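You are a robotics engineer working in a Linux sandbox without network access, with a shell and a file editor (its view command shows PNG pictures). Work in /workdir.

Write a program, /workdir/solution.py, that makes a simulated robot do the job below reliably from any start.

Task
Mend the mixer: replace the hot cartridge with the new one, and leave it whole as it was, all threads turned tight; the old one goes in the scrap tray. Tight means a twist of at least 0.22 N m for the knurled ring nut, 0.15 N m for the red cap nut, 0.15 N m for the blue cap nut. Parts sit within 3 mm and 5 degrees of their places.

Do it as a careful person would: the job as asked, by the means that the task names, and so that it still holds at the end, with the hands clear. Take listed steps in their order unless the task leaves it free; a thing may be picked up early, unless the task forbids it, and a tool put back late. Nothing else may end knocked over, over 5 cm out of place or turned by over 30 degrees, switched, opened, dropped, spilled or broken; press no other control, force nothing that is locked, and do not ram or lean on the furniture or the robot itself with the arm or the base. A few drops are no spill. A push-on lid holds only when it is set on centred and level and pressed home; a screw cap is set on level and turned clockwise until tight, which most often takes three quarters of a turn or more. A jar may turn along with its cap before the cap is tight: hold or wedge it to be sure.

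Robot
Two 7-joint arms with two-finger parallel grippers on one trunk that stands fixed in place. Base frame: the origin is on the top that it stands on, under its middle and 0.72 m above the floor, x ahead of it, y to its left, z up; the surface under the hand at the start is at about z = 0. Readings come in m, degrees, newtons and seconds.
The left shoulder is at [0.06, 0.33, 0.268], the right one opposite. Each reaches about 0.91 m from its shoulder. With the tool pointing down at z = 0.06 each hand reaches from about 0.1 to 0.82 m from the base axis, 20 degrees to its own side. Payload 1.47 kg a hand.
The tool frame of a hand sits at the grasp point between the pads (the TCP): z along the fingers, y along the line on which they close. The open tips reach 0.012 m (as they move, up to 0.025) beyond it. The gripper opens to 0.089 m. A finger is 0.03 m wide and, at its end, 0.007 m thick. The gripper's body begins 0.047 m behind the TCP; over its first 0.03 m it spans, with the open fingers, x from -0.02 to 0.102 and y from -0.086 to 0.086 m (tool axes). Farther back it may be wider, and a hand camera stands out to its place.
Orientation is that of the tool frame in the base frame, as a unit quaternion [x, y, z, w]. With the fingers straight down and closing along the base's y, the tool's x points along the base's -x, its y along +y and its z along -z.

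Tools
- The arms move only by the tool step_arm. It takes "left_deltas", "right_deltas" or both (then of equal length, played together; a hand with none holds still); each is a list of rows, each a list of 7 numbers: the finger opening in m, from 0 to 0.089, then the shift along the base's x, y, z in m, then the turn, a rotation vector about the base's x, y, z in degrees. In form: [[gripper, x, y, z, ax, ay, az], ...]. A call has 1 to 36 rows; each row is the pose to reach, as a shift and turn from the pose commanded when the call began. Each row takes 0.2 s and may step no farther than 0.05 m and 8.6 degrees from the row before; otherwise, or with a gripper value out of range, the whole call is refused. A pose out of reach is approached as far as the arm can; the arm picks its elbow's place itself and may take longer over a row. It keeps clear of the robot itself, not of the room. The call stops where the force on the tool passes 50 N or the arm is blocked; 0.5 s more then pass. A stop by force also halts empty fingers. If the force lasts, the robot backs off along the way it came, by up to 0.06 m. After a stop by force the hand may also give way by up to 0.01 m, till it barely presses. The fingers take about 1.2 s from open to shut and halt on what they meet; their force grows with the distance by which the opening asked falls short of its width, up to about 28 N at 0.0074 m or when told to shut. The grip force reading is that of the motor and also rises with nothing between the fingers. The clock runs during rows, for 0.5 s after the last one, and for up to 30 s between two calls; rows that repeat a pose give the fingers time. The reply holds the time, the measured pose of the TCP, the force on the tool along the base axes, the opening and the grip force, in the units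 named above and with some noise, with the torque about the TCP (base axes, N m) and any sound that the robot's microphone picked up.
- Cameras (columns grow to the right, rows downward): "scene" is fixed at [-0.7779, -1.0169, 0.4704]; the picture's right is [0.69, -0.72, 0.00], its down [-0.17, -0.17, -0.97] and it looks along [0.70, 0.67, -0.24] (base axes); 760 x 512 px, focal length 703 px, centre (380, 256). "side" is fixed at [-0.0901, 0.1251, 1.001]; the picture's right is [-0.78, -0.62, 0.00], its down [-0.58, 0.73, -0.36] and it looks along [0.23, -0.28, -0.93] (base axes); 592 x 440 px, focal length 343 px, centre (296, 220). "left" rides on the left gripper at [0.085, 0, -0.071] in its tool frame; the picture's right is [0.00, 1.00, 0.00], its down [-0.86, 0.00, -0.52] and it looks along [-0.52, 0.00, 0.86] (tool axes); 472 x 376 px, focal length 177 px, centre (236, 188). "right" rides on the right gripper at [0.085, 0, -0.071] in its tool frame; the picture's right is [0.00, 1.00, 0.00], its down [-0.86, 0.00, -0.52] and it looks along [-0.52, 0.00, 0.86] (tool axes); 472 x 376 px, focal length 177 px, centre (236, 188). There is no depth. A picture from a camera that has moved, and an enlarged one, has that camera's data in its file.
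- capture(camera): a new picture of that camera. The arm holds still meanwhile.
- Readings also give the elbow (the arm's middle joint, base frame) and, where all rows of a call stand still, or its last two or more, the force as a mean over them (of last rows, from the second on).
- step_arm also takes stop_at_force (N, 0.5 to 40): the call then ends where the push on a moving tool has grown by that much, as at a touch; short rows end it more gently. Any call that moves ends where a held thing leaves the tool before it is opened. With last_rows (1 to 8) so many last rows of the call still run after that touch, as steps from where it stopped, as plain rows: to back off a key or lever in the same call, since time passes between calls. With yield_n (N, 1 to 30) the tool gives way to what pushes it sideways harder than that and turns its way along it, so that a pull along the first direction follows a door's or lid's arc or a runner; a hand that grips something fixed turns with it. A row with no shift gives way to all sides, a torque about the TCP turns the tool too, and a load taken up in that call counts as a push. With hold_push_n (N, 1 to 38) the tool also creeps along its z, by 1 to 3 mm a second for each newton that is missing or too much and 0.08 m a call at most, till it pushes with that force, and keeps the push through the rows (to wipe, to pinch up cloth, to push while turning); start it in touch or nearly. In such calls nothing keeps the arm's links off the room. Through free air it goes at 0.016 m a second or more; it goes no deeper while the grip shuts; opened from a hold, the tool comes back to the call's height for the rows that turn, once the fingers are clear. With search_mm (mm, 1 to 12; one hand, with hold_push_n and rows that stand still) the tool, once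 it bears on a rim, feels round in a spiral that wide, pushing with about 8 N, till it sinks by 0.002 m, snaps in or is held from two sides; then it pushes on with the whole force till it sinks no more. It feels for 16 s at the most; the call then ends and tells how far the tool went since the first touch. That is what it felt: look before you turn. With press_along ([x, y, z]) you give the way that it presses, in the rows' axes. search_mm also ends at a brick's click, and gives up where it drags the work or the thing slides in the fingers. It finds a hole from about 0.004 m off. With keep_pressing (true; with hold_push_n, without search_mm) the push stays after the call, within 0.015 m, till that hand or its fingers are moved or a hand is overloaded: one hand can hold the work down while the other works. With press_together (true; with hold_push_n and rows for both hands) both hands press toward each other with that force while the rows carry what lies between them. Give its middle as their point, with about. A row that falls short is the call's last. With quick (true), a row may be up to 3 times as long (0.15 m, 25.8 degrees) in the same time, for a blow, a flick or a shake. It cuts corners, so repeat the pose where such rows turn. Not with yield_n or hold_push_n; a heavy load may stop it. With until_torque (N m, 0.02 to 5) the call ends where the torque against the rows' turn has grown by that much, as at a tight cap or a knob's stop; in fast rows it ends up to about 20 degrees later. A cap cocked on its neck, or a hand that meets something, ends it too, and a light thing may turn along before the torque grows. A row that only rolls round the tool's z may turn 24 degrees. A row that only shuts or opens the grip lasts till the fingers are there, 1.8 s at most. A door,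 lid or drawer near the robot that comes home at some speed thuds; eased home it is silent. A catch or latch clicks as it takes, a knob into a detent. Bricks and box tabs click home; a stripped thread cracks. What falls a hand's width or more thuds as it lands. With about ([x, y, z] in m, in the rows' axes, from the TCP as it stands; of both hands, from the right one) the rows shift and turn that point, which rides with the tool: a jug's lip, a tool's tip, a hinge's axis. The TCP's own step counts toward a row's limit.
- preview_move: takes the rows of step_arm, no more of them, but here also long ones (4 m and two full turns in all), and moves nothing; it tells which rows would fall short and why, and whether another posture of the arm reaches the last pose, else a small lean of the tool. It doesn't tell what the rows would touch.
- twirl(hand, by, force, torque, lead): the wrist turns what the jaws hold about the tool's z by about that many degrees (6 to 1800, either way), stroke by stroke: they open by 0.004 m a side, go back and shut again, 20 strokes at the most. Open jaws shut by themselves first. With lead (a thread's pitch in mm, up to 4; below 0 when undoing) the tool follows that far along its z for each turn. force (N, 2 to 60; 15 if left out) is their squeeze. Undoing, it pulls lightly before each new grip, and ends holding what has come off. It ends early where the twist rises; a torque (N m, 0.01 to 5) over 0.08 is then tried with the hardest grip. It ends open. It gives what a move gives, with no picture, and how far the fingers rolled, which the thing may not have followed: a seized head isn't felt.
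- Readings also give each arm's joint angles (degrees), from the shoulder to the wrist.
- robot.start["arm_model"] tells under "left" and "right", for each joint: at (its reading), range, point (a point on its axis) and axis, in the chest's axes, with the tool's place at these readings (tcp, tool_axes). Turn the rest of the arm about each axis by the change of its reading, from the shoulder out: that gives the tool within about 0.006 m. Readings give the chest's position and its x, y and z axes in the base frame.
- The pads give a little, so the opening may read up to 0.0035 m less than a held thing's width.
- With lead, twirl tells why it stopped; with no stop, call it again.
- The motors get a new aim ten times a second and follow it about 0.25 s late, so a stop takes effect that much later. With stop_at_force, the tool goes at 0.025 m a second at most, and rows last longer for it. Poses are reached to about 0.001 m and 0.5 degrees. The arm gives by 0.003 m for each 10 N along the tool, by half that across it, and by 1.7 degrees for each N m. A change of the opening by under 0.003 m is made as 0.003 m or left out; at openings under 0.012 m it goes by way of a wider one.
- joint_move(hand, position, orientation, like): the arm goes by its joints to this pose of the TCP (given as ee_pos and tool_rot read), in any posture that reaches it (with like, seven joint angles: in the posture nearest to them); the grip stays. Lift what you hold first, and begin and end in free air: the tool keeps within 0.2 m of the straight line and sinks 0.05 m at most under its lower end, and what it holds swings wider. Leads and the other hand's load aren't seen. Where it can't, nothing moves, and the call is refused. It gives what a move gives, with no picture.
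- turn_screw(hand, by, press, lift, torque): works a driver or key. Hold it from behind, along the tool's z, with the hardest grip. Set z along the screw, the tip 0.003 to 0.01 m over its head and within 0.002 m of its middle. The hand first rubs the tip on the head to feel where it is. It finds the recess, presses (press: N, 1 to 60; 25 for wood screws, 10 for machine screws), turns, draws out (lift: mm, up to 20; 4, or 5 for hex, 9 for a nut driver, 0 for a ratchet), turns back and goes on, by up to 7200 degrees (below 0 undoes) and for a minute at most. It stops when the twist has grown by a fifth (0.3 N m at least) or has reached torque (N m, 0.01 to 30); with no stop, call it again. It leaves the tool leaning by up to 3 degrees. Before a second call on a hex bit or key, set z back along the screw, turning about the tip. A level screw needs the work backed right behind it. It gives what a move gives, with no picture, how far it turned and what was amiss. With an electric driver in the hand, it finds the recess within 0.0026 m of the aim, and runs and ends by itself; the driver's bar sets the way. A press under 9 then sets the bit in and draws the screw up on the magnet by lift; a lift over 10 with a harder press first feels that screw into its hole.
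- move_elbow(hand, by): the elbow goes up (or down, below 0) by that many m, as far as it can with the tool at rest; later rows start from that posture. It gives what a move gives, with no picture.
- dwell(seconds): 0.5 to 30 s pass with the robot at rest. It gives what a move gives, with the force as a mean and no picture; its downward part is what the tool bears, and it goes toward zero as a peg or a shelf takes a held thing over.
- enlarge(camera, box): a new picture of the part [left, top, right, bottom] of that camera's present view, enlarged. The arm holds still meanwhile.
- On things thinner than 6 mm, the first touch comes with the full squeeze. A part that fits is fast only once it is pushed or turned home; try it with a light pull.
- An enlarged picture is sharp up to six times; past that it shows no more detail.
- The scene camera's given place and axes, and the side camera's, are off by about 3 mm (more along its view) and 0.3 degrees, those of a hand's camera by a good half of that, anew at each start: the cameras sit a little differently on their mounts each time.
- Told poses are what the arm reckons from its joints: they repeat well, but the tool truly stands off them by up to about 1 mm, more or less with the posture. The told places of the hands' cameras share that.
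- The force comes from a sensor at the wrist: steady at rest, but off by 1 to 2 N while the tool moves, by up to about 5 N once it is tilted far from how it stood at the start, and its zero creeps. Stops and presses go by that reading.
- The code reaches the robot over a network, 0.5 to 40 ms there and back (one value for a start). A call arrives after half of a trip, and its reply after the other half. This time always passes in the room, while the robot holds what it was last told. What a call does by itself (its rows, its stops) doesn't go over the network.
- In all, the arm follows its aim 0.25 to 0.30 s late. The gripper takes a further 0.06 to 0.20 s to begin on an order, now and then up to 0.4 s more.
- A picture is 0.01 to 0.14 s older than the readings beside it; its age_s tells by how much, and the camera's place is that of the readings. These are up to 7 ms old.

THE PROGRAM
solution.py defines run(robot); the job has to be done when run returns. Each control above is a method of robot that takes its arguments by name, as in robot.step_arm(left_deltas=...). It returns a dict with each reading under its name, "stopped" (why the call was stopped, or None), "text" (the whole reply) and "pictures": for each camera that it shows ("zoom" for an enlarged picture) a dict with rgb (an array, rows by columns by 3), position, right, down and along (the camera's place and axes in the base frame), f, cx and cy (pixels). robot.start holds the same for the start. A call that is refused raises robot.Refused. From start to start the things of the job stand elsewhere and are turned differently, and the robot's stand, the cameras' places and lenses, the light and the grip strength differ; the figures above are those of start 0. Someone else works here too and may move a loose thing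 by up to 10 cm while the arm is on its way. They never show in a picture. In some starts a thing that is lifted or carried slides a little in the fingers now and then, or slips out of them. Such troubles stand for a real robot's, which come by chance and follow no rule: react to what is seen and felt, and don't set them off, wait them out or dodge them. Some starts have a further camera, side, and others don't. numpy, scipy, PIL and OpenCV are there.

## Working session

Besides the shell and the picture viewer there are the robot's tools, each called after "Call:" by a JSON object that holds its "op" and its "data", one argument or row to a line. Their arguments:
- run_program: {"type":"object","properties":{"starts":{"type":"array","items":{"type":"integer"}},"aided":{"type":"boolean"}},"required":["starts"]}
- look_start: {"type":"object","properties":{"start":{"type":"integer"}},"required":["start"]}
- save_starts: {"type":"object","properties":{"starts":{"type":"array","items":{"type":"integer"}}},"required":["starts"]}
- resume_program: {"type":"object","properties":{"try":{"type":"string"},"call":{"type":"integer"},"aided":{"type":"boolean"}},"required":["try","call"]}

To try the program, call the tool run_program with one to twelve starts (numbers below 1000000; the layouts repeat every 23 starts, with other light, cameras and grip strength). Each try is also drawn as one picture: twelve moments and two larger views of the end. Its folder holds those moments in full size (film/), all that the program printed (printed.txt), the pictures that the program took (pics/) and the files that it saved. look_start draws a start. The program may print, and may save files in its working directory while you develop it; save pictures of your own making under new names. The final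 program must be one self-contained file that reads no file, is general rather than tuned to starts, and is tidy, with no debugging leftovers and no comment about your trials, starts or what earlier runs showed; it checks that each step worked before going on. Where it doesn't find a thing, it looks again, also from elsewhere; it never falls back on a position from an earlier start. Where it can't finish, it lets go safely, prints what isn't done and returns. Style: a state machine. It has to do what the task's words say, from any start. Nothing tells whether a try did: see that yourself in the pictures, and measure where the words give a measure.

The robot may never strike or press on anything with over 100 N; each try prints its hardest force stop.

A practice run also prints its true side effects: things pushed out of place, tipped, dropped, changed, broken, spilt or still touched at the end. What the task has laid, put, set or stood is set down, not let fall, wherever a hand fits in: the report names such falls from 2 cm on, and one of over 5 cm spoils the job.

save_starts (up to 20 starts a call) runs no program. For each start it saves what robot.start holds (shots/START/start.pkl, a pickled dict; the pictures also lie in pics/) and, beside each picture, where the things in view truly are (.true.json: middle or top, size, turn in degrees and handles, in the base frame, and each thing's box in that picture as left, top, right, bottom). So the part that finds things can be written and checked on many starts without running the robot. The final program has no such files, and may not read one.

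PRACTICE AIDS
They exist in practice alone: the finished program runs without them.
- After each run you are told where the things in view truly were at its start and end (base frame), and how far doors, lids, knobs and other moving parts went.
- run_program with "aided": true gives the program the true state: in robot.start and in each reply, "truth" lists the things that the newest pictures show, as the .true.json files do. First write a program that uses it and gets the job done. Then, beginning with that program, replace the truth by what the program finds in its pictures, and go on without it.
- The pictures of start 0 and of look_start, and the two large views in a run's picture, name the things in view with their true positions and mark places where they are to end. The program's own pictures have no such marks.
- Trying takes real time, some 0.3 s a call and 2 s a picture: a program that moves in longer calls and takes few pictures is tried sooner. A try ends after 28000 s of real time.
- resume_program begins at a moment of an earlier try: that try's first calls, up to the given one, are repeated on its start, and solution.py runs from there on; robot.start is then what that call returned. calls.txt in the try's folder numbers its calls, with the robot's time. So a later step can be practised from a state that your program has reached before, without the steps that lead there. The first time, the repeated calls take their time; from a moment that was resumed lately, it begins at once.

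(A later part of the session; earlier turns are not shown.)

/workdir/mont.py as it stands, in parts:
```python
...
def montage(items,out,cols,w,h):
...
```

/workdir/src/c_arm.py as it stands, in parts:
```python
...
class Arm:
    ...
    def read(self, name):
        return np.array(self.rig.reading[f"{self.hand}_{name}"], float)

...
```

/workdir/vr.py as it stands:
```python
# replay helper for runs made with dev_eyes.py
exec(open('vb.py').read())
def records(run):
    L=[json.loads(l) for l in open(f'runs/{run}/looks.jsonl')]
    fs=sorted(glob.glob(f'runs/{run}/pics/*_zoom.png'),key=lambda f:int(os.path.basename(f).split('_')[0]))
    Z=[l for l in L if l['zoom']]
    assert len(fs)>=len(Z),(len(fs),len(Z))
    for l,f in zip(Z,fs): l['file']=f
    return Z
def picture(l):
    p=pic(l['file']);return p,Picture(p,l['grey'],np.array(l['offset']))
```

Call:
{"op": "run_program", "data": {
  "starts": [52,53,54,56,57,58,59,60,61,62,63,69],
  "aided": true
}}

```text
start 52: the program ran to its end; ended at 851 s after 445 calls; force stops 0; side effects: none; picture: runs/030_start52/film.png
truly, at the start (base frame, m): new cartridge middle [0.119, 0.111, 0.047], turned 164.0 degrees; chrome shroud middle [0.065, 0.225, 0.062], turned -90.0 degrees; tap lever middle [0.043, 0.225, 0.089], turned -90.0 degrees; chrome shroud middle [0.065, 0.075, 0.062], turned -90.0 degrees; tap lever middle [0.043, 0.075, 0.089], turned -90.0 degrees; red cap nut middle [0.065, 0.225, 0.106], turned -90.0 degrees; blue cap nut middle [0.065, 0.075, 0.106], turned -90.0 degrees; scrap top [0.235, -0.15, 0.004], turned -90.0 degrees; leaflet middle [0.386, 0.257, 0.133], turned -102.0 degrees; scrap tray middle [0.235, -0.15, 0.015], turned -90.0 degrees
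truly, at the end (base frame, m): new cartridge middle [0.065, 0.225, 0.069], turned 52.0 degrees; chrome shroud middle [0.065, 0.226, 0.062], turned -155.0 degrees; tap lever middle [0.214, -0.06, 0.01], turned -98.0 degrees; chrome shroud middle [0.065, 0.075, 0.062], turned -90.0 degrees; tap lever middle [0.043, 0.075, 0.089], turned -90.0 degrees; red cap nut middle [0.199, 0.302, 0.008], turned 56.0 degrees; blue cap nut middle [0.065, 0.075, 0.106], turned -90.0 degrees; hot cartridge middle [0.243, -0.167, 0.014], turned -135.0 degrees; scrap top [0.233, -0.163, 0.004], turned -84.0 degrees; scrap tray middle [0.233, -0.163, 0.015], turned -84.0 degrees
PICK_UP: the new cartridge slipped from the fingers
SET_DOWN: the lever slipped from the fingers
PICK_UP: the ring nut slipped from the fingers
MAKE_ROOM: neither hand gets at the lever
MAKE_ROOM: neither hand gets at the lever
MAKE_ROOM: neither hand gets at the lever
MAKE_ROOM: neither hand gets at the lever
MAKE_ROOM: neither hand gets at the lever
MAKE_ROOM: neither hand gets at the lever
MAKE_ROOM: neither hand gets at the lever
MAKE_ROOM: neither hand gets at the lever
MAKE_ROOM: neither hand gets at the lever
Not done: fit the lever, which is lost from sight.
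Not done: straighten the lever, which is lost from sight.
Not done: fit the red cap nut, which is on the bench.
Not done: straighten the lever, which is lost from sight.

start 53: the program ran to its end; ended at 123 s after 103 calls; force stops 0; side effects: none; picture: runs/030_start53/film.png
truly, at the start (base frame, m): new cartridge middle [0.315, 0.448, 0.039], turned -102.0 degrees; chrome shroud middle [0.065, 0.225, 0.062], turned -90.0 degrees; tap lever middle [0.043, 0.225, 0.089], turned -90.0 degrees; chrome shroud middle [0.065, 0.075, 0.062], turned -90.0 degrees; tap lever middle [0.043, 0.075, 0.089], turned -90.0 degrees; red cap nut middle [0.065, 0.225, 0.106], turned -90.0 degrees; blue cap nut middle [0.065, 0.075, 0.106], turned -90.0 degrees; scrap top [0.235, -0.15, 0.004], turned -90.0 degrees; leaflet middle [0.409, 0.19, 0.133], turned -94.0 degrees; scrap tray middle [0.235, -0.15, 0.015], turned -90.0 degrees
truly, at the end (base frame, m): new cartridge middle [0.353, 0.423, 0.01], turned 75.0 degrees; chrome shroud middle [0.065, 0.225, 0.062], turned -90.0 degrees; tap lever middle [0.043, 0.225, 0.089], turned -90.0 degrees; chrome shroud middle [0.065, 0.075, 0.062], turned -90.0 degrees; tap lever middle [0.043, 0.075, 0.089], turned -90.0 degrees; red cap nut middle [0.065, 0.225, 0.106], turned -90.0 degrees; blue cap nut middle [0.065, 0.075, 0.106], turned -90.0 degrees; scrap top [0.235, -0.15, 0.004], turned -90.0 degrees; leaflet middle [0.409, 0.19, 0.133], turned -94.0 degrees
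SET_DOWN: the new cartridge slipped from the fingers
MAKE_ROOM: neither hand gets at the new cartridge
MAKE_ROOM: neither hand gets at the new cartridge
MAKE_ROOM: neither hand gets at the new cartridge
MAKE_ROOM: neither hand gets at the new cartridge
MAKE_ROOM: neither hand gets at the new cartridge
MAKE_ROOM: neither hand gets at the new cartridge
MAKE_ROOM: neither hand gets at the new cartridge
MAKE_ROOM: neither hand gets at the new cartridge
Not done: stand ready the new cartridge, which is lost from sight.
Not done: feel for the red cap nut, which is screwed on the valve.
Not done: take off the red cap nut, which is screwed on the valve.
Not done: take off the lever, which is on the valve.
Not done: take off the shroud, which is on the valve.
Not done: take off the ring nut, which is screwed on the valve.
Not done: scrap the old cartridge, which is on the valve.
Not done: fit the new cartridge, which is lost from sight.
Not done: fit the ring nut, which is screwed on the valve.
Not done: fit the shroud, which is on the valve.
Not done: fit the lever, which is on the valve.
Not done: straighten the lever, which is on the valve.
Not done: fit the red cap nut, which is screwed on the valve.
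Not done: straighten the lever, which is on the valve.

start 54: the program ran to its end; ended at 601 s after 347 calls; force stops 0; side effects: none; picture: runs/030_start54/film.png
truly, at the start (base frame, m): new cartridge middle [0.268, 0.102, 0.039], turned 133.0 degrees; chrome shroud middle [0.065, 0.225, 0.062], turned -90.0 degrees; tap lever middle [0.043, 0.225, 0.089], turned -90.0 degrees; chrome shroud middle [0.065, 0.075, 0.062], turned -90.0 degrees; tap lever middle [0.043, 0.075, 0.089], turned -90.0 degrees; red cap nut middle [0.065, 0.225, 0.106], turned -90.0 degrees; blue cap nut middle [0.065, 0.075, 0.106], turned -90.0 degrees; scrap top [0.235, -0.15, 0.004], turned -90.0 degrees; leaflet middle [0.407, 0.272, 0.133], turned -93.0 degrees; scrap tray middle [0.235, -0.15, 0.015], turned -90.0 degrees
truly, at the end (base frame, m): new cartridge middle [0.231, 0.143, 0.01], turned -167.0 degrees; chrome shroud middle [0.28, -0.02, 0.018], turned -122.0 degrees; tap lever middle [0.187, 0.318, 0.009], turned -146.0 degrees; chrome shroud middle [0.065, 0.075, 0.062], turned -90.0 degrees; tap lever middle [0.043, 0.075, 0.089], turned -90.0 degrees; knurled ring nut middle [0.38, -0.019, 0.013], turned -32.0 degrees; red cap nut middle [0.199, 0.221, 0.008], turned 53.0 degrees; blue cap nut middle [0.065, 0.075, 0.106], turned -90.0 degrees; hot cartridge middle [0.246, -0.159, 0.014], turned -136.0 degrees; scrap top [0.235, -0.15, 0.004], turned -90.0 degrees; scrap tray middle [0.235, -0.15, 0.015], turned -90.0 degrees
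LIFT_OFF: the ring nut slipped from the fingers
PICK_UP: the new cartridge slipped from the fingers
MAKE_ROOM: neither hand gets at the new cartridge
MAKE_ROOM: neither hand gets at the new cartridge
MAKE_ROOM: neither hand gets at the new cartridge
MAKE_ROOM: neither hand gets at the new cartridge
MAKE_ROOM: neither hand gets at the new cartridge
MAKE_ROOM: neither hand gets at the new cartridge
MAKE_ROOM: neither hand gets at the new cartridge
MAKE_ROOM: neither hand gets at the new cartridge
Not done: fit the new cartridge, which is lost from sight.
Not done: fit the ring nut, which is on the bench.
Not done: fit the shroud, which is on the bench.
Not done: fit the lever, which is on the bench.
Not done: straighten the lever, which is on the bench.
Not done: fit the red cap nut, which is on the bench.
Not done: straighten the lever, which is on the bench.

start 56: the program ran to its end; ended at 837 s after 413 calls; force stops 0; side effects: none; picture: runs/030_start56/film.png
truly, at the start (base frame, m): new cartridge middle [0.197, 0.255, 0.039], turned -117.0 degrees; chrome shroud middle [0.065, 0.225, 0.062], turned -90.0 degrees; tap lever middle [0.043, 0.225, 0.089], turned -90.0 degrees; chrome shroud middle [0.065, 0.075, 0.062], turned -90.0 degrees; tap lever middle [0.043, 0.075, 0.089], turned -90.0 degrees; red cap nut middle [0.065, 0.225, 0.106], turned -90.0 degrees; blue cap nut middle [0.065, 0.075, 0.106], turned -90.0 degrees; scrap top [0.235, -0.15, 0.004], turned -90.0 degrees; leaflet middle [0.361, 0.187, 0.133], turned -89.0 degrees
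truly, at the end (base frame, m): new cartridge middle [0.065, 0.225, 0.069], turned 138.0 degrees; chrome shroud middle [0.065, 0.226, 0.062], turned -80.0 degrees; tap lever middle [0.301, -0.07, 0.009], turned -179.0 degrees; chrome shroud middle [0.065, 0.075, 0.062], turned -90.0 degrees; tap lever middle [0.043, 0.075, 0.089], turned -90.0 degrees; red cap nut middle [0.381, -0.1, 0.008], turned 30.0 degrees; blue cap nut middle [0.065, 0.075, 0.106], turned -90.0 degrees; hot cartridge middle [0.231, -0.15, 0.014], turned -133.0 degrees; scrap top [0.224, -0.15, 0.004], turned -91.0 degrees; scrap tray middle [0.224, -0.15, 0.015], turned -91.0 degrees
SET_DOWN: the ring nut slipped from the fingers
FIT: the lever slipped from the fingers
MAKE_ROOM: neither hand gets at the lever
MAKE_ROOM: neither hand gets at the lever
MAKE_ROOM: neither hand gets at the lever
MAKE_ROOM: neither hand gets at the lever
MAKE_ROOM: neither hand gets at the lever
MAKE_ROOM: neither hand gets at the lever
MAKE_ROOM: neither hand gets at the lever
MAKE_ROOM: neither hand gets at the lever
Not done: fit the lever, which is lost from sight.
Not done: straighten the lever, which is lost from sight.
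Not done: fit the red cap nut, which is on the bench.
Not done: straighten the lever, which is lost from sight.

start 57: the program ran to its end; ended at 657 s after 336 calls; force stops 0; side effects: mx cartridge hot on the floor; picture: runs/030_start57/film.png
truly, at the start (base frame, m): new cartridge middle [0.24, 0.289, 0.039], turned 108.0 degrees; chrome shroud middle [0.065, 0.225, 0.062], turned -90.0 degrees; tap lever middle [0.043, 0.225, 0.089], turned -90.0 degrees; chrome shroud middle [0.065, 0.075, 0.062], turned -90.0 degrees; tap lever middle [0.043, 0.075, 0.089], turned -90.0 degrees; red cap nut middle [0.065, 0.225, 0.106], turned -90.0 degrees; blue cap nut middle [0.065, 0.075, 0.106], turned -90.0 degrees; scrap top [0.235, -0.15, 0.004], turned -90.0 degrees; leaflet middle [0.414, 0.142, 0.133], turned -88.0 degrees; scrap tray middle [0.235, -0.15, 0.015], turned -90.0 degrees
truly, at the end (base frame, m): 
LIFT_OFF: the shroud slipped from the fingers
SET_DOWN: the ring nut slipped from the fingers
FIT: the new cartridge slipped from the fingers
LIFT_OFF: the fingers did not close on the new cartridge
LIFT_OFF: the fingers did not close on the new cartridge
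LIFT_OFF: the fingers did not close on the new cartridge
LIFT_OFF: the fingers did not close on the new cartridge
LIFT_OFF: the fingers did not close on the new cartridge
LIFT_OFF: the fingers did not close on the new cartridge
LIFT_OFF: the fingers did not close on the new cartridge
LIFT_OFF: the fingers did not close on the new cartridge
Not done: fit the new cartridge, which is on the valve.
Not done: fit the ring nut, which is on the bench.
Not done: fit the shroud, which is on the bench.
Not done: fit the lever, which is on the bench.
Not done: straighten the lever, which is on the bench.
Not done: fit the red cap nut, which is on the bench.
Not done: straighten the lever, which is on the bench.

start 58: the program ran to its end; ended at 867 s after 414 calls; force stops 0; side effects: none; picture: runs/030_start58/film.png
truly, at the start (base frame, m): new cartridge middle [0.197, 0.272, 0.039], turned 80.0 degrees; chrome shroud middle [0.065, 0.225, 0.062], turned -90.0 degrees; tap lever middle [0.043, 0.225, 0.089], turned -90.0 degrees; chrome shroud middle [0.065, 0.075, 0.062], turned -90.0 degrees; tap lever middle [0.043, 0.075, 0.089], turned -90.0 degrees; red cap nut middle [0.065, 0.225, 0.106], turned -90.0 degrees; blue cap nut middle [0.065, 0.075, 0.106], turned -90.0 degrees; scrap top [0.235, -0.15, 0.004], turned -90.0 degrees; leaflet middle [0.378, 0.242, 0.133], turned -104.0 degrees
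truly, at the end (base frame, m): new cartridge middle [0.065, 0.225, 0.069], turned 4.0 degrees; chrome shroud middle [0.205, 0.178, 0.023], turned -36.0 degrees; tap lever middle [0.343, -0.025, 0.009], turned -131.0 degrees; chrome shroud middle [0.065, 0.075, 0.062], turned -90.0 degrees; tap lever middle [0.043, 0.075, 0.089], turned -90.0 degrees; knurled ring nut middle [0.065, 0.225, 0.058], turned -34.0 degrees; red cap nut middle [0.26, -0.018, 0.008], turned 63.0 degrees; blue cap nut middle [0.065, 0.075, 0.106], turned -90.0 degrees; hot cartridge middle [0.247, -0.156, 0.014], turned -135.0 degrees; scrap top [0.235, -0.15, 0.004], turned -90.0 degrees; scrap tray middle [0.235, -0.15, 0.015], turned -90.0 degrees
FIT: the shroud slipped from the fingers
LIFT_OFF: the fingers did not close on the shroud
LIFT_OFF: the fingers did not close on the shroud
LIFT_OFF: the fingers did not close on the shroud
LIFT_OFF: the fingers did not close on the shroud
LIFT_OFF: the fingers did not close on the shroud
LIFT_OFF: the fingers did not close on the shroud
LIFT_OFF: the fingers did not close on the shroud
LIFT_OFF: the fingers did not close on the shroud
Not done: fit the shroud, which is on the valve.
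Not done: fit the lever, which is on the bench.
Not done: straighten the lever, which is on the bench.
Not done: fit the red cap nut, which is on the bench.
Not done: straighten the lever, which is on the bench.

start 59: the program ran to its end; ended at 878 s after 496 calls; force stops 0; side effects: none; picture: runs/030_start59/film.png
truly, at the start (base frame, m): new cartridge middle [0.204, 0.319, 0.039], turned 93.0 degrees; chrome shroud middle [0.065, 0.225, 0.062], turned -90.0 degrees; tap lever middle [0.043, 0.225, 0.089], turned -90.0 degrees; chrome shroud middle [0.065, 0.075, 0.062], turned -90.0 degrees; tap lever middle [0.043, 0.075, 0.089], turned -90.0 degrees; red cap nut middle [0.065, 0.225, 0.106], turned -90.0 degrees; blue cap nut middle [0.065, 0.075, 0.106], turned -90.0 degrees; scrap top [0.235, -0.15, 0.004], turned -90.0 degrees; leaflet middle [0.42, 0.212, 0.133], turned -93.0 degrees; scrap tray middle [0.235, -0.15, 0.015], turned -90.0 degrees
truly, at the end (base frame, m): 
SET_DOWN: the red cap nut slipped from the fingers
LIFT_OFF: the lever slipped from the fingers
LIFT_OFF: the lever slipped from the fingers
SET_DOWN: the ring nut slipped from the fingers
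FIT: the ring nut slipped from the fingers
FIT: the shroud slipped from the fingers
PICK_UP: the shroud is not where it was
PICK_UP: the shroud has moved
PICK_UP: the shroud is not where it was
PICK_UP: the shroud is not where it was
PICK_UP: the shroud has moved
PICK_UP: the shroud has moved
PICK_UP: the shroud has moved
PICK_UP: the shroud has moved
Not done: fit the shroud, which is on the bench.
Not done: fit the lever, which is on the bench.
Not done: straighten the lever, which is on the bench.
Not done: fit the red cap nut, which is on the bench.
Not done: straighten the lever, which is on the bench.

start 60: the program ran to its end; ended at 360 s after 186 calls; force stops 0; side effects: mx lever hot on the floor; picture: runs/030_start60/film.png
truly, at the start (base frame, m): new cartridge middle [0.113, 0.124, 0.047], turned 97.0 degrees; chrome shroud middle [0.065, 0.225, 0.062], turned -90.0 degrees; tap lever middle [0.043, 0.225, 0.089], turned -90.0 degrees; chrome shroud middle [0.065, 0.075, 0.062], turned -90.0 degrees; tap lever middle [0.043, 0.075, 0.089], turned -90.0 degrees; red cap nut middle [0.065, 0.225, 0.106], turned -90.0 degrees; blue cap nut middle [0.065, 0.075, 0.106], turned -90.0 degrees; scrap top [0.235, -0.15, 0.004], turned -90.0 degrees; leaflet middle [0.412, 0.115, 0.133], turned -88.0 degrees; scrap tray middle [0.235, -0.15, 0.015], turned -90.0 degrees
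truly, at the end (base frame, m): new cartridge middle [0.2, 0.221, 0.039], turned 77.0 degrees; chrome shroud middle [0.066, 0.225, 0.062], turned -93.0 degrees; tap lever middle [-1.198, 1.19, -0.711], turned -115.0 degrees; chrome shroud middle [0.065, 0.075, 0.062], turned -90.0 degrees; tap lever middle [0.043, 0.075, 0.089], turned -90.0 degrees; red cap nut middle [0.22, 0.301, 0.008], turned 56.0 degrees; blue cap nut middle [0.065, 0.075, 0.106], turned -90.0 degrees; hot cartridge middle [0.065, 0.225, 0.069], turned -90.0 degrees; scrap top [0.235, -0.15, 0.004], turned -90.0 degrees; scrap tray middle [0.235, -0.15, 0.015], turned -90.0 degrees
LIFT_OFF: the lever slipped from the fingers
LIFT_OFF: the fingers did not close on the lever
LIFT_OFF: the fingers did not close on the lever
LIFT_OFF: the fingers did not close on the lever
LIFT_OFF: the fingers did not close on the lever
LIFT_OFF: the fingers did not close on the lever
LIFT_OFF: the fingers did not close on the lever
LIFT_OFF: the fingers did not close on the lever
LIFT_OFF: the fingers did not close on the lever
Not done: take off the lever, which is on the valve.
Not done: take off the shroud, which is on the valve.
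Not done: take off the ring nut, which is screwed on the valve.
Not done: scrap the old cartridge, which is on the valve.
Not done: fit the new cartridge, which is on the bench.
Not done: fit the ring nut, which is screwed on the valve.
Not done: fit the shroud, which is on the valve.
Not done: fit the lever, which is on the valve.
Not done: straighten the lever, which is on the valve.
Not done: fit the red cap nut, which is on the bench.
Not done: straighten the lever, which is on the valve.

start 61: the program ran to its end; ended at 855 s after 528 calls; force stops 0; side effects: none; picture: runs/030_start61/film.png
truly, at the start (base frame, m): new cartridge middle [0.168, 0.09, 0.039], turned 26.0 degrees; chrome shroud middle [0.065, -0.075, 0.062], turned -90.0 degrees; tap lever middle [0.043, -0.075, 0.089], turned -90.0 degrees; chrome shroud middle [0.065, -0.225, 0.062], turned -90.0 degrees; tap lever middle [0.043, -0.225, 0.089], turned -90.0 degrees; red cap nut middle [0.065, -0.075, 0.106], turned -90.0 degrees; blue cap nut middle [0.065, -0.225, 0.106], turned -90.0 degrees; scrap top [0.235, -0.45, 0.004], turned -90.0 degrees; leaflet middle [0.422, -0.043, 0.133], turned -73.0 degrees; scrap tray middle [0.235, -0.45, 0.015], turned -90.0 degrees
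truly, at the end (base frame, m): 
SET_DOWN: the new cartridge slipped from the fingers
SET_DOWN: the new cartridge slipped from the fingers
SET_DOWN: the new cartridge slipped from the fingers
PICK_UP: the new cartridge slipped from the fingers
LIFT_OFF: the red cap nut slipped from the fingers
SET_DOWN: the lever slipped from the fingers
SET_DOWN: the ring nut slipped from the fingers
SCRAP: the old cartridge slipped from the fingers
PICK_UP: the old cartridge slipped from the fingers
FIT: the new cartridge slipped from the fingers
PICK_UP: the new cartridge slipped from the fingers
PICK_UP: the ring nut is not where it was
PICK_UP: the ring nut is not where it was
MAKE_ROOM: neither hand gets at the ring nut
PICK_UP: the ring nut has moved
PICK_UP: the ring nut is not where it was
PICK_UP: the ring nut is not where it was
PICK_UP: the ring nut is not where it was
PICK_UP: the ring nut is not where it was
PICK_UP: the ring nut is not where it was
Not done: fit the ring nut, which is lost from sight.
Not done: fit the shroud, which is on the bench.
Not done: fit the lever, which is on the bench.
Not done: straighten the lever, which is on the bench.
Not done: fit the red cap nut, which is on the bench.
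Not done: straighten the lever, which is on the bench.

start 62: the program ran to its end; ended at 293 s after 164 calls; force stops 0; side effects: none; picture: runs/030_start62/film.png
truly, at the start (base frame, m): new cartridge middle [0.255, 0.426, 0.045], turned -5.0 degrees; chrome shroud middle [0.065, 0.225, 0.062], turned -90.0 degrees; tap lever middle [0.043, 0.225, 0.089], turned -90.0 degrees; chrome shroud middle [0.065, 0.075, 0.062], turned -90.0 degrees; tap lever middle [0.043, 0.075, 0.089], turned -90.0 degrees; red cap nut middle [0.065, 0.225, 0.106], turned -90.0 degrees; blue cap nut middle [0.065, 0.075, 0.106], turned -90.0 degrees; scrap top [0.235, -0.15, 0.004], turned -90.0 degrees; leaflet middle [0.433, 0.159, 0.133], turned -77.0 degrees; scrap tray middle [0.235, -0.15, 0.015], turned -90.0 degrees
truly, at the end (base frame, m): new cartridge middle [0.255, 0.426, 0.045], turned -5.0 degrees; chrome shroud middle [0.065, 0.225, 0.062], turned -90.0 degrees; tap lever middle [0.043, 0.225, 0.089], turned -90.0 degrees; chrome shroud middle [0.065, 0.075, 0.062], turned -90.0 degrees; tap lever middle [0.043, 0.075, 0.089], turned -90.0 degrees; red cap nut middle [0.094, 0.179, 0.016], turned -97.0 degrees; blue cap nut middle [0.065, 0.075, 0.106], turned -90.0 degrees; hot cartridge middle [0.065, 0.225, 0.069], turned -90.0 degrees; scrap top [0.235, -0.15, 0.004], turned -90.0 degrees; scrap tray middle [0.235, -0.15, 0.015], turned -90.0 degrees
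LIFT_OFF: the red cap nut slipped from the fingers
LIFT_OFF: the fingers did not close on the red cap nut
LIFT_OFF: the fingers did not close on the red cap nut
LIFT_OFF: the fingers did not close on the red cap nut
LIFT_OFF: the fingers did not close on the red cap nut
LIFT_OFF: the fingers did not close on the red cap nut
LIFT_OFF: the fingers did not close on the red cap nut
LIFT_OFF: the fingers did not close on the red cap nut
LIFT_OFF: the fingers did not close on the red cap nut
Not done: take off the red cap nut, which is on the valve.
Not done: take off the lever, which is on the valve.
Not done: take off the shroud, which is on the valve.
Not done: take off the ring nut, which is screwed on the valve.
Not done: scrap the old cartridge, which is on the valve.
Not done: fit the new cartridge, which is on the bench.
Not done: fit the ring nut, which is screwed on the valve.
Not done: fit the shroud, which is on the valve.
Not done: fit the lever, which is on the valve.
Not done: straighten the lever, which is on the valve.
Not done: fit the red cap nut, which is on the valve.
Not done: straighten the lever, which is on the valve.

start 63: the program ran to its end; ended at 681 s after 377 calls; force stops 0; side effects: none; picture: runs/030_start63/film.png
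truly, at the start (base frame, m): new cartridge middle [0.225, 0.336, 0.039], turned -101.0 degrees; chrome shroud middle [0.065, 0.225, 0.062], turned -90.0 degrees; tap lever middle [0.043, 0.225, 0.089], turned -90.0 degrees; chrome shroud middle [0.065, 0.075, 0.062], turned -90.0 degrees; tap lever middle [0.043, 0.075, 0.089], turned -90.0 degrees; red cap nut middle [0.065, 0.225, 0.106], turned -90.0 degrees; blue cap nut middle [0.065, 0.075, 0.106], turned -90.0 degrees; scrap top [0.235, -0.15, 0.004], turned -90.0 degrees; leaflet middle [0.417, 0.169, 0.133], turned -74.0 degrees; scrap tray middle [0.235, -0.15, 0.015], turned -90.0 degrees
truly, at the end (base frame, m): 
SET_DOWN: the shroud slipped from the fingers
SET_DOWN: the ring nut slipped from the fingers
LIFT_OFF: the old cartridge slipped from the fingers
PICK_UP: the ring nut is not where it was
FIT: the ring nut slipped from the fingers
MAKE_ROOM: neither hand gets at the ring nut
MAKE_ROOM: neither hand gets at the ring nut
MAKE_ROOM: neither hand gets at the ring nut
MAKE_ROOM: neither hand gets at the ring nut
MAKE_ROOM: neither hand gets at the ring nut
MAKE_ROOM: neither hand gets at the ring nut
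MAKE_ROOM: neither hand gets at the ring nut
Not done: fit the ring nut, which is lost from sight.
Not done: fit the shroud, which is on the bench.
Not done: fit the lever, which is on the bench.
Not done: straighten the lever, which is on the bench.
Not done: fit the red cap nut, which is on the bench.
Not done: straighten the lever, which is on the bench.

start 69: the program ran to its end; ended at 533 s after 282 calls; force stops 0; side effects: mx worn was dropped, not set down; picture: runs/030_start69/film.png
truly, at the start (base frame, m): new cartridge middle [0.063, 0.123, 0.039], turned 151.0 degrees; chrome shroud middle [0.065, -0.075, 0.062], turned -90.0 degrees; tap lever middle [0.043, -0.075, 0.089], turned -90.0 degrees; chrome shroud middle [0.065, -0.225, 0.062], turned -90.0 degrees; tap lever middle [0.043, -0.225, 0.089], turned -90.0 degrees; red cap nut middle [0.065, -0.075, 0.106], turned -90.0 degrees; blue cap nut middle [0.065, -0.225, 0.106], turned -90.0 degrees; scrap top [0.235, -0.45, 0.004], turned -90.0 degrees; leaflet middle [0.388, -0.09, 0.133], turned -96.0 degrees; scrap tray middle [0.235, -0.45, 0.015], turned -90.0 degrees
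truly, at the end (base frame, m): new cartridge middle [0.139, 0.055, 0.039], turned -10.0 degrees; chrome shroud middle [0.152, -0.236, 0.022], turned 25.0 degrees; tap lever middle [0.256, -0.094, 0.009], turned 82.0 degrees; chrome shroud middle [0.065, -0.225, 0.062], turned -90.0 degrees; tap lever middle [0.043, -0.225, 0.089], turned -90.0 degrees; knurled ring nut middle [0.2, 0.001, 0.013], turned -10.0 degrees; red cap nut middle [0.195, -0.085, 0.008], turned -56.0 degrees; blue cap nut middle [0.065, -0.225, 0.106], turned -90.0 degrees; hot cartridge middle [0.235, -0.267, 0.01], turned 176.0 degrees; scrap top [0.235, -0.45, 0.004], turned -90.0 degrees
SET_DOWN: the new cartridge slipped from the fingers
SET_DOWN: the new cartridge slipped from the fingers
SET_DOWN: the lever slipped from the fingers
SET_DOWN: the shroud slipped from the fingers
SCRAP: the old cartridge slipped from the fingers
MAKE_ROOM: neither hand gets at the old cartridge
MAKE_ROOM: neither hand gets at the old cartridge
MAKE_ROOM: neither hand gets at the old cartridge
MAKE_ROOM: neither hand gets at the old cartridge
MAKE_ROOM: neither hand gets at the old cartridge
MAKE_ROOM: neither hand gets at the old cartridge
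MAKE_ROOM: neither hand gets at the old cartridge
MAKE_ROOM: neither hand gets at the old cartridge
Not done: scrap the old cartridge, which is lost from sight.
Not done: fit the new cartridge, which is on the bench.
Not done: fit the ring nut, which is on the bench.
Not done: fit the shroud, which is on the bench.
Not done: fit the lever, which is on the bench.
Not done: straighten the lever, which is on the bench.
Not done: fit the red cap nut, which is on the bench.
Not done: straighten the lever, which is on the bench.
```

```bash
cd /workdir && for s in 52 53 54 56 57 58 59 60 61 62 63 69; do echo == $s; awk '/^!! DROP/{print; n=0; next} /E spot/&&n<1{print; n++}' runs/030_start$s/log.txt | sed -E 's/ +/ /g; s/ stride.*//; s/E spot [a-z ]+/   -> /; s/ yaw [-0-9.]+//' | tail -n +2| cut -c1-140; done
```

```text
== 52
!! DROP new cartridge at [0.1279 0.1086 0.118 ]
    -> [0.1212 0.1107 0.008 ] x0.0 z[0. 0. 1.] score 0.82 TRUE [0.12, 0.11, 0.047] tilt 0 err [1.2 0.7 0. ]
!! DROP lever at [ 0.2522 -0.0132 0.0896]
    -> [0.2406 0.0752 0. ] x-14.2 z[0. 0. 1.] score 0.44 TRUE [0.214, -0.06, 0.01] tilt 90 err [ 48. 129.8 -1. ]
!! DROP ring nut at [ 0.3555 -0.1449 0.0615]
    -> [ 0.351 -0.1311 0. ] x0.0 z[0. 0. 1.] score 0.76 TRUE [0.352, -0.132, 0.013] tilt 0 err [-1. 0.9 0. ]
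== 53
!! DROP new cartridge at [0.3055 0.4006 0.1137]
    -> None score 0.20 TRUE [0.353, 0.423, 0.01] tilt 90 err [-285.6 -196.8 20. ]
== 54
!! DROP ring nut at [0.0696 0.2189 0.1281]
!! DROP new cartridge at [0.2738 0.0949 0.1267]
    -> [0.2437 0.1043 0.01 ] x-103.9 z[-0.26 0.97 0. ] score 0.53 TRUE [0.231, 0.143, 0.01] tilt 90 err [ 2.6 -1. 0. ]
== 56
!! DROP ring nut at [ 0.3231 -0.1987 0.0936]
    -> [ 0.2982 -0.2099 0. ] x0.0 z[0. 0. 1.] score 0.71 TRUE [0.298, -0.209, 0.013] tilt 0 err [ 0.2 -0.9 0. ]
!! DROP lever at [ 0.2883 -0.112 0.0957]
    -> None score 0.34 TRUE [0.043, 0.075, 0.089] tilt 0 err [ 22.2 149.9 -9. ]
== 57
!! DROP ring nut at [0.131 0.1288 0.1372]
    -> [0.1555 0.1078 0.019 ] x98.6 z[ 0.61 -0.79 0. ] score 0.43 
!! DROP new cartridge at [0.0691 0.2191 0.1537]
== 58
!! DROP shroud at [0.1153 0.159 0.1632]
== 59
!! DROP red cap nut at [0.175 0.2422 0.1672]
    -> [0.1751 0.2941 0. ] x0.0 z[0. 0. 1.] score 0.75 TRUE [0.175, 0.295, 0.008] tilt 180 err [ 0.1 -0.9 0. ]
!! DROP lever at [0.0742 0.2187 0.144 ]
!! DROP ring nut at [ 0.3185 -0.0299 0.1647]
    -> [ 0.3217 -0.1729 0. ] x0.0 z[0. 0. 1.] score 0.67 TRUE [0.322, -0.175, 0.013] tilt 0 err [-0.3 2.1 0. ]
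!! DROP ring nut at [ 0.2619 -0.036 0.1014]
    -> [ 0.273 -0.0219 0. ] x0.0 z[0. 0. 1.] score 0.62 TRUE [0.275, -0.023, 0.013] tilt 0 err [-2. 1.1 0. ]
!! DROP shroud at [ 0.3733 -0.1133 0.1093]
    -> [ 0.4551 -0.0834 0. ] x0.0 z[0. 0. 1.] score 0.42 
== 60
!! DROP lever at [0.0732 0.219 0.1577]
== 61
!! DROP new cartridge at [0.1621 0.0659 0.1269]
    -> [0.1723 0.1272 0.01 ] x-128.7 z[0.17 0.99 0. ] score 0.66 TRUE [0.181, 0.165, 0.01] tilt 90 err [-2. 0.6 0. ]
!! DROP new cartridge at [ 0.1948 -0.0193 0.0475]
    -> [ 0.2501 -0.0535 0.01 ] x-133.9 z[0.26 0.97 0. ] score 0.67 TRUE [0.261, -0.012, 0.01] tilt 90 err [-0.8 -3.8 0. ]
!! DROP new cartridge at [ 0.2148 -0.0593 0.0475]
    -> [ 0.2129 -0.0804 0.01 ] x-132.0 z[0.23 0.97 0. ] score 0.63 TRUE [0.22, -0.04, 0.01] tilt 90 err [ 1.8 -2.4 0. ]
!! DROP new cartridge at [ 0.2291 -0.0054 0.0706]
    -> [ 0.2091 -0.0511 0.01 ] x-135.7 z[0.29 0.96 0. ] score 0.71 TRUE [0.223, -0.014, 0.01] tilt 90 err [-2.6 0.2 0. ]
!! DROP red cap nut at [ 0.0653 -0.0753 0.1529]
!! DROP lever at [ 0.1626 -0.0977 0.1158]
    -> [ 0.0829 -0.1314 0.008 ] x-14.2 z[0. 0. 1.] score 0.42 TRUE [0.176, -0.102, 0.009] tilt 0 err [-71.7 -34.8 8. ]
!! DROP ring nut at [ 0.1036 -0.0191 0.1461]
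    -> [0.1437 0.0353 0.019 ] x46.1 z[-0.26 -0.97 0. ] score 0.43 
!! DROP old cartridge at [ 0.263 -0.3961 0.1348]
    -> [ 0.2478 -0.3777 0.01 ] x-125.8 z[0.12 0.99 0. ] score 0.57 TRUE [0.254, -0.338, 0.01] tilt 90 err [-1.5 -1. 0. ]
!! DROP new cartridge at [0.1885 0.01 0.1316]
    -> None score 0.16 TRUE [0.255, 0.03, 0.01] tilt 90 err [-190. -105.3 20. ]
!! DROP new cartridge at [0.2275 0.0224 0.0499]
    -> [0.1991 0.0378 0.01 ] x165.4 z[0.97 0.25 0. ] score 0.70 
== 62
!! DROP red cap nut at [0.0705 0.2189 0.1566]
== 63
!! DROP shroud at [ 0.36 -0.1472 0.0727]
    -> [ 0.3632 -0.1103 0. ] x0.0 z[0. 0. 1.] score 0.85 TRUE [0.364, -0.109, 0.018] tilt 0 err [-0.8 -1.3 0. ]
!! DROP ring nut at [ 0.3581 -0.2072 0.0515]
    -> [ 0.339 -0.1946 0. ] x0.0 z[0. 0. 1.] score 0.75 TRUE [0.34, -0.194, 0.013] tilt 0 err [-1. -0.6 0. ]
!! DROP old cartridge at [0.0697 0.2191 0.1481]
    -> None score 0.12 
!! DROP ring nut at [0.2541 0.0016 0.1063]
    -> [0.0503 0.2232 0.027 ] x-163.9 z[0.71 0.71 0. ] score 0.48 
== 69
!! DROP new cartridge at [0.1067 0.0836 0.1249]
    -> [0.09 0.0913 0.01 ] x-46.8 z[-0.95 0.31 0. ] score 0.59 TRUE [0.053, 0.106, 0.01] tilt 90 err [-0.1 -2.6 0. ]
!! DROP new cartridge at [0.0557 0.1722 0.0845]
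    -> [0.0431 0.2583 0.01 ] x-7.6 z[-0.93 -0.36 0. ] score 0.58 TRUE [0.004, 0.242, 0.01] tilt 90 err [2.8 2.2 0. ]
!! DROP lever at [ 0.1402 -0.0599 0.1386]
    -> [ 0.2369 -0.0911 0. ] x-169.0 z[0. 0. 1.] score 0.54 TRUE [0.259, -0.094, 0.012] tilt 5 err [-43.7 -1.2 -3. ]
!! DROP shroud at [ 0.1265 -0.0803 0.1588]
    -> [ 0.1375 -0.1087 0.031 ] x-30.1 z[-1. 0.02 0. ] score 0.45 TRUE [0.152, -0.236, 0.022] tilt 166 err [-32.5 127.7 9. ]
!! DROP old cartridge at [ 0.2558 -0.3737 0.1449]
    -> [ 0.2325 -0.3123 0.01 ] x-123.3 z[0.08 1. 0. ] score 0.50 TRUE [0.235, -0.267, 0.01] tilt 90 err [ 0.5 -6.4 0. ]
```

```bash
cd /workdir && cat > t7.py <<'E'
exec(open('vr.py').read())
ims=[]
for s in (52,53,54,56,59,61,63,69):
    Z=[l for l in records(f'030_start{s}') if l['tag'].startswith('spot')];ims.append((Z[-1]['file'],f"{s} {Z[-1]['tag']}"))
montage(ims,'v/a.png',4,400,320)
E
python3 t7.py
```

```text
(no output)
```

View /workdir/v/a.png

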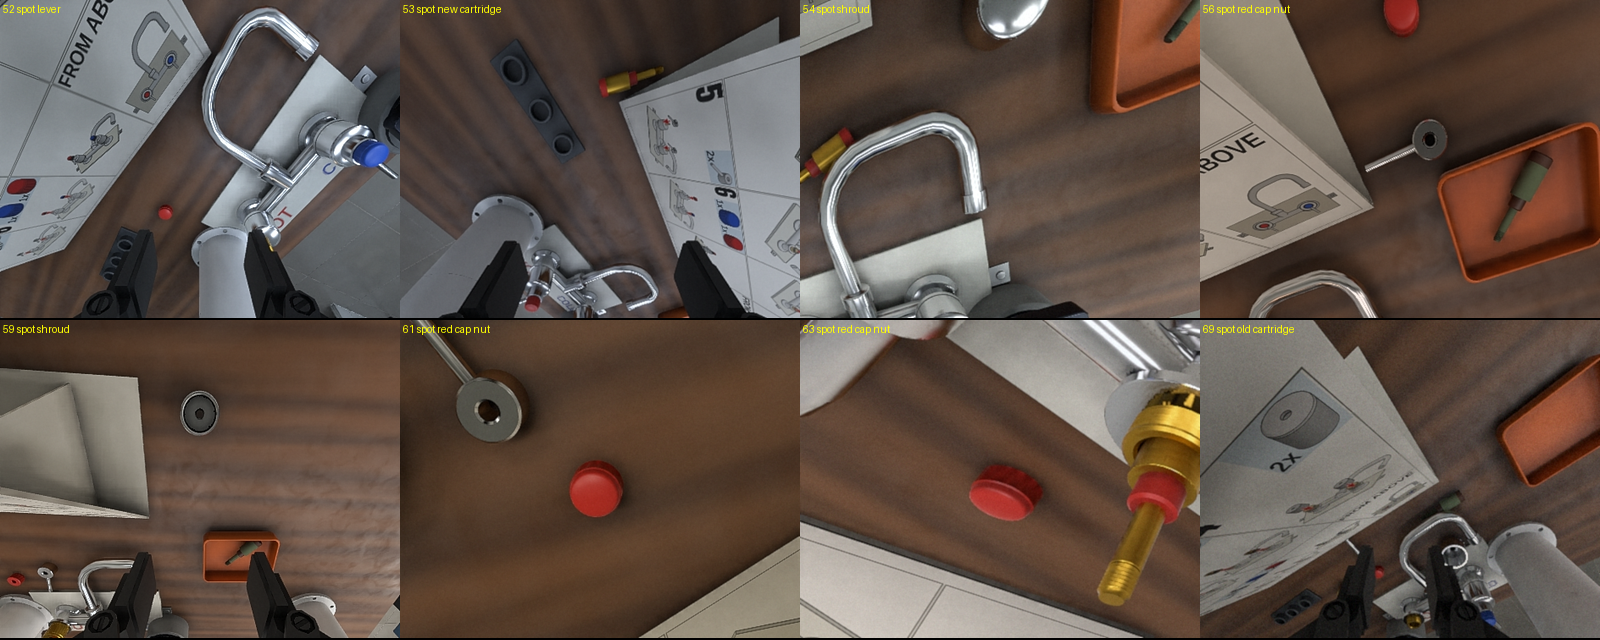

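```bash
cd /workdir && cat sim.py | head -90; cat eyes_true.py | head -70; sed -n 46,134p src/a_geometry.py
```

```text
"""Kinematic stand-in to test the planning on all layouts."""
import pickle,json,glob,time,sys,os
import numpy as np;np.set_printoptions(precision=3,suppress=True,linewidth=200)
for f in sorted(glob.glob('src/[a-d]_*.py'))+['eyes_true.py','src/g_mender.py']: exec(compile(open(f).read(),f,'exec'))
def _log(*a): pass
def things(k):
    T={}
    for j in (k+23,k):
        for f in glob.glob(f'shots/{j}/pics/*.true.json'):
            for t in json.load(open(f))['things']: T[t['name']]=t
    return T
class Kin:
    class Refused(Exception): pass
    def __init__(s,k):
        s.start=pickle.load(open(f'shots/{k}/start.pkl','rb'));s.r=dict(s.start);s.T=things(k);s.start['truth']=list(s.T.values());s.m=None;s.worst=(1,'')
    def put(s,h,q):
        p=tool_pose(h,q);s.r=dict(s.r);s.r.update({h+'_ee_pos':p.at,h+'_tool_rot':Rotation.from_matrix(p.axes).as_quat(),h+'_joint angles':q,'stopped':None})
    def joint_move(s,hand,position,orientation,like): s.put(hand,np.array(like));s.moves=getattr(s,'moves',0)+1;return s.r
    def step_arm(s,about=None,**k):
        h='left' if 'left_deltas' in k else 'right';rows=k[h+'_deltas'];a=s.m.rig.arms[h];p=a.aim
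        assert len(rows)<=36
        ab=p.at+(0 if about is None else np.array(about));q=np.array(s.r[h+'_joint angles'],float)
        for r in rows[::3]+rows[-1:]:
            g=p.turned(np.array(r[4:]),ab).moved(np.array(r[1:4]));Q,ok=solve_postures(h,[g],q);q=Q[0]
            if not ok[0]: print('   UNREACHED',g.at)
        s.put(h,q);s.r[h+'_opening']=rows[-1][0] or getattr(s,"w",None) or s.m.part.width
        if 'until_torque' in k: s.r['stopped']='torque'
        return s.r
    def capture(s,camera): return dict(truth=s.start['truth'])
Eyes.shot=lambda s,*a:s.rig.robot.start['truth']
Eyes.rod_yaw=lambda s,p,a:180
Eyes.locate=lambda s,part,arm:part.pose
Mender.screw_home=lambda s,p:2000
_put=Mender.put
def put(s,pose): print(f' {s.part.name}>{s.arm.hand[0]}({pose.at[0]:.2f},{pose.at[1]:.2f})'+('' if pose.axes[2,2]>.99 else f'lean{np.degrees(np.arccos(pose.axes[2,2])):.0f}'),end='');_put(s,pose)
Mender.put=put
_route=Arm.route
def route(s,goal):
    w=_route(s,goal);Q=np.vstack([np.linspace(a,b,20) for a,b in zip([s.posture]+w,w)]);P=link_frames(s.hand,Q)[-1][0]
    if 'w' in os.environ.get('V','') and (s.load or len(w)>1): print(f"\n     {'LOAD '+s.load.part.name if s.load else 'free'} {s.hand[0]} vias {len(w)-1} from {P[0]} to {P[-1]} maxz {P[:,2].max():.2f} x {P[:,0].min():.2f} {P[:,0].max():.2f} len {length(np.diff(P,axis=0)).sum():.2f} dq {(goal-s.posture).round()}",end='')
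    return w
Arm.route=route
_holds=Arm.holds
Arm.holds=lambda s,w:True
for k in map(int,sys.argv[1:]):
    R=Kin(k)
    if 'blue cap nut' not in R.T: c=R.T['scrap tray']['centre'];R.start['truth'].append(dict(name='blue cap nut',centre=[.065,c[1]+.225,.106]))
    m=R.m=Mender(R);t=time.time();print('==',k,end='');m.run()
    if '-r' in os.environ.get('V',''): print([(p.name,p.reach) for p in m.parts])
    print('   time',round(time.time()-t),'moves',R.moves,flush=True)
import json as _json
NAMES={'red cap nut':'red cap nut','lever':'tap lever','shroud':'chrome shroud','ring nut':'knurled ring nut','old cartridge':'hot cartridge','new cartridge':'new cartridge'}
def pose_from_truth(t,part):
    c=vec(t['centre']);R=turn(UP*t['yaw'])@turn(vec(-t['tilt'],0,0))
    if t['tilt']<30: R=turn(UP*t['yaw'])
    elif R[0,2]>.9 and c[1]>.3: R=turn(UP*180)@R
    R=R@turn(UP*-90)
    return Pose(c-R@vec(.022 if part.rod else 0,0,part.height/2),R)
def pick_truth(truth,part,cold):
    c=[t for t in truth if t['name']==NAMES[part.name] and not(part.name in('lever','shroud') and length(vec(t['centre'])[:2]-cold[:2])<.03)]
    return c[0] if c else None
class Eyes:
    def __init__(s,rig): s.rig=rig;s.seen=[];s.dice=np.random.default_rng(1);s.cold=None
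    def shot(s,cam,tag,zoom=None):
        r=s.rig.call('capture',camera=cam);n=getattr(s.rig,'n',0)
        rec=dict(n=n,cam=cam,tag=tag,truth=r['truth'],opening=s.rig.reading.get(cam+'_opening'))
        if zoom is not None:
            p=r['pictures'][cam];d=zoom[0]-p['position'];z=d@p['along']
            u,v=p['cx']+p['f']*d@p['right']/z, p['cy']+p['f']*d@p['down']/z
            H,W=p['rgb'].shape[:2];k=zoom[1]*p['f']/z
            b=[max(0,int(u-k*1.255)),max(0,int(v-k)),min(W,int(u+k*1.255)),min(H,int(v+k))]
            if b[2]-b[0]>8 and b[3]-b[1]>8: s.rig.call('enlarge',camera=cam,box=b);rec['zoom']=n+1
        open('looks.jsonl','a').write(_json.dumps(rec)+'\n')
        return r['truth']
    def survey(s):
        s.seen=list(s.rig.robot.start['truth'])+s.shot('left','survey')+s.shot('right','survey')+s.shot('scene','survey')
        T={t['name']:t for t in s.seen}
        s.cold=vec(T['blue cap nut']['centre'])
        m=standing(vec(s.cold[0],s.cold[1]+.15,0)+vec(s.dice.normal(0,.001,2),0))
        L=T['leaflet'];yaw=L['yaw']+90;Y=T['scrap tray']
        return m,standing(vec(Y['centre'][:2],0),Y['yaw']+90),standing(vec(L['centre'][:2],0)-heading(yaw)*.0965,yaw),[box(m.at+vec(.17,.225,0),(.05,.155,.024))]
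    def mixer(s,arm,rough):
        s.seen+=s.shot(arm.hand,'mixer',(rough.world(vec(0,-.075,.11)),.13));return rough
    def spot(s,part,arm=None):
        t=pick_truth(s.shot(arm.hand,'spot '+part.name,(vec(arm.pose.world(CAMERA_MOUNT)[:2],0),.17)) if arm else s.seen[::-1],part,s.cold)
        return t and pose_from_truth(t,part)
    def locate(s,part,arm):
        t=pick_truth(s.shot(arm.hand,'locate '+part.name,(part.pose.world(UP*part.height/2),.055)),part,s.cold)
        if not t: return None
        p=pose_from_truth(t,part);_log('   sees',part.name,t['centre'],t['yaw'],t['tilt'],'off',((p.at-part.pose.at)*1000).round(1))
        return p.moved(vec(s.dice.normal(0,NOISE[0],2),0))
    def rod_yaw(s,part,arm):
        t=[t for t in s.shot(arm.hand,'rod',(part.home.world(vec(.02,0,.009)),.055)) if t['name']=='tap lever' and length(vec(t['centre'])[:2]-part.home.at[:2])<.04][0]
        _log('   rod',t['yaw']);return t['yaw']-90
    def tray(s,arm,old):
        Y=[t for t in s.shot(arm.hand,'tray') if t['name']=='scrap tray'][0]
        return standing(vec(Y['centre'][:2],0),Y['yaw']+90)
    def bare_spots(s):
        g=np.array([(x,y,0) for x in np.arange(.16,.44,.02) for y in np.arange(-.6,.6,.02)])
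        return g+vec(0,s.cold[1]+.075,0)
NOISE=[.0007]
def turn(rotation_vector):
    return Rotation.from_rotvec(rotation_vector, degrees=True).as_matrix()


def turn_between(start, end):
    """The rotation vector that takes one orientation to another."""
    return Rotation.from_matrix(end @ np.swapaxes(start, -1, -2)).as_rotvec(degrees=True)


def attitude(yaw, tilt=0.0):
    """Fingers down, the camera's side toward yaw, and the hand leaning to that side by tilt."""
    return turn(UP * yaw) @ np.diag([1.0, -1.0, -1.0]) @ turn(vec(0, -tilt, 0))


@dataclass(frozen=True)
class Pose:
    at: np.ndarray
    axes: np.ndarray

    def moved(self, shift):
        return Pose(self.at + shift, self.axes)

    def raised(self, height):
        return self.moved(UP * height)

    def turned(self, rotation_vector, about):
        rotation = turn(rotation_vector)
        return Pose(about + rotation @ (self.at - about), rotation @ self.axes)

    def toward(self, other, share):
        rotation = turn(turn_between(self.axes, other.axes) * share)
        return Pose(self.at + (other.at - self.at) * share, rotation @ self.axes)

    def apart(self, other):
        """How far off another pose is, with a degree counted as a millimetre."""
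        return np.hypot(length(other.at - self.at), length(turn_between(self.axes, other.axes)) / 1000)

    def world(self, local):
        return self.at + local @ self.axes.T

    def local(self, world):
        return (world - self.at) @ self.axes

    def carrying(self, other):
        """The pose of something that has the other pose in this frame."""
        return Pose(self.world(other.at), self.axes @ other.axes)

    def inverse(self):
        return Pose(-self.at @ self.axes, self.axes.T)


def stacked(poses):
    return np.array([pose.at for pose in poses]), np.array([pose.axes for pose in poses])


class Cylinder:
    def __init__(self, start, end, radius):
        self.middle, self.axis = (start + end) / 2, unit(end - start)
        self.half, self.radius = length(end - start) / 2, radius

    def distance(self, points):
        offset = points - self.middle
        along = offset @ self.axis
        side = length(offset - along[..., None] * self.axis) - self.radius
        end = np.abs(along) - self.half
        outside = np.hypot(np.maximum(side, 0), np.maximum(end, 0))
        return outside + np.minimum(np.maximum(side, end), 0)


class Block:
    """A convex solid, given by a point on each face and that face's outward direction."""

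    def __init__(self, faces):
        self.normals = unit(np.array([normal for _, normal in faces], float))
        self.levels = np.sum(self.normals * np.array([point for point, _ in faces]), axis=1)

    def distance(self, points):
        return np.max(points @ self.normals.T - self.levels, axis=-1)


def box(middle, size, yaw=0.0):
    return Block([(middle + sign * axis * extent / 2, sign * axis)
                  for axis, extent in zip(turn(UP * yaw).T, size) for sign in (-1, 1)])


def post(place, radius, top):
    return Cylinder(vec(place[:2], -0.05), vec(place[:2], top), radius)
```

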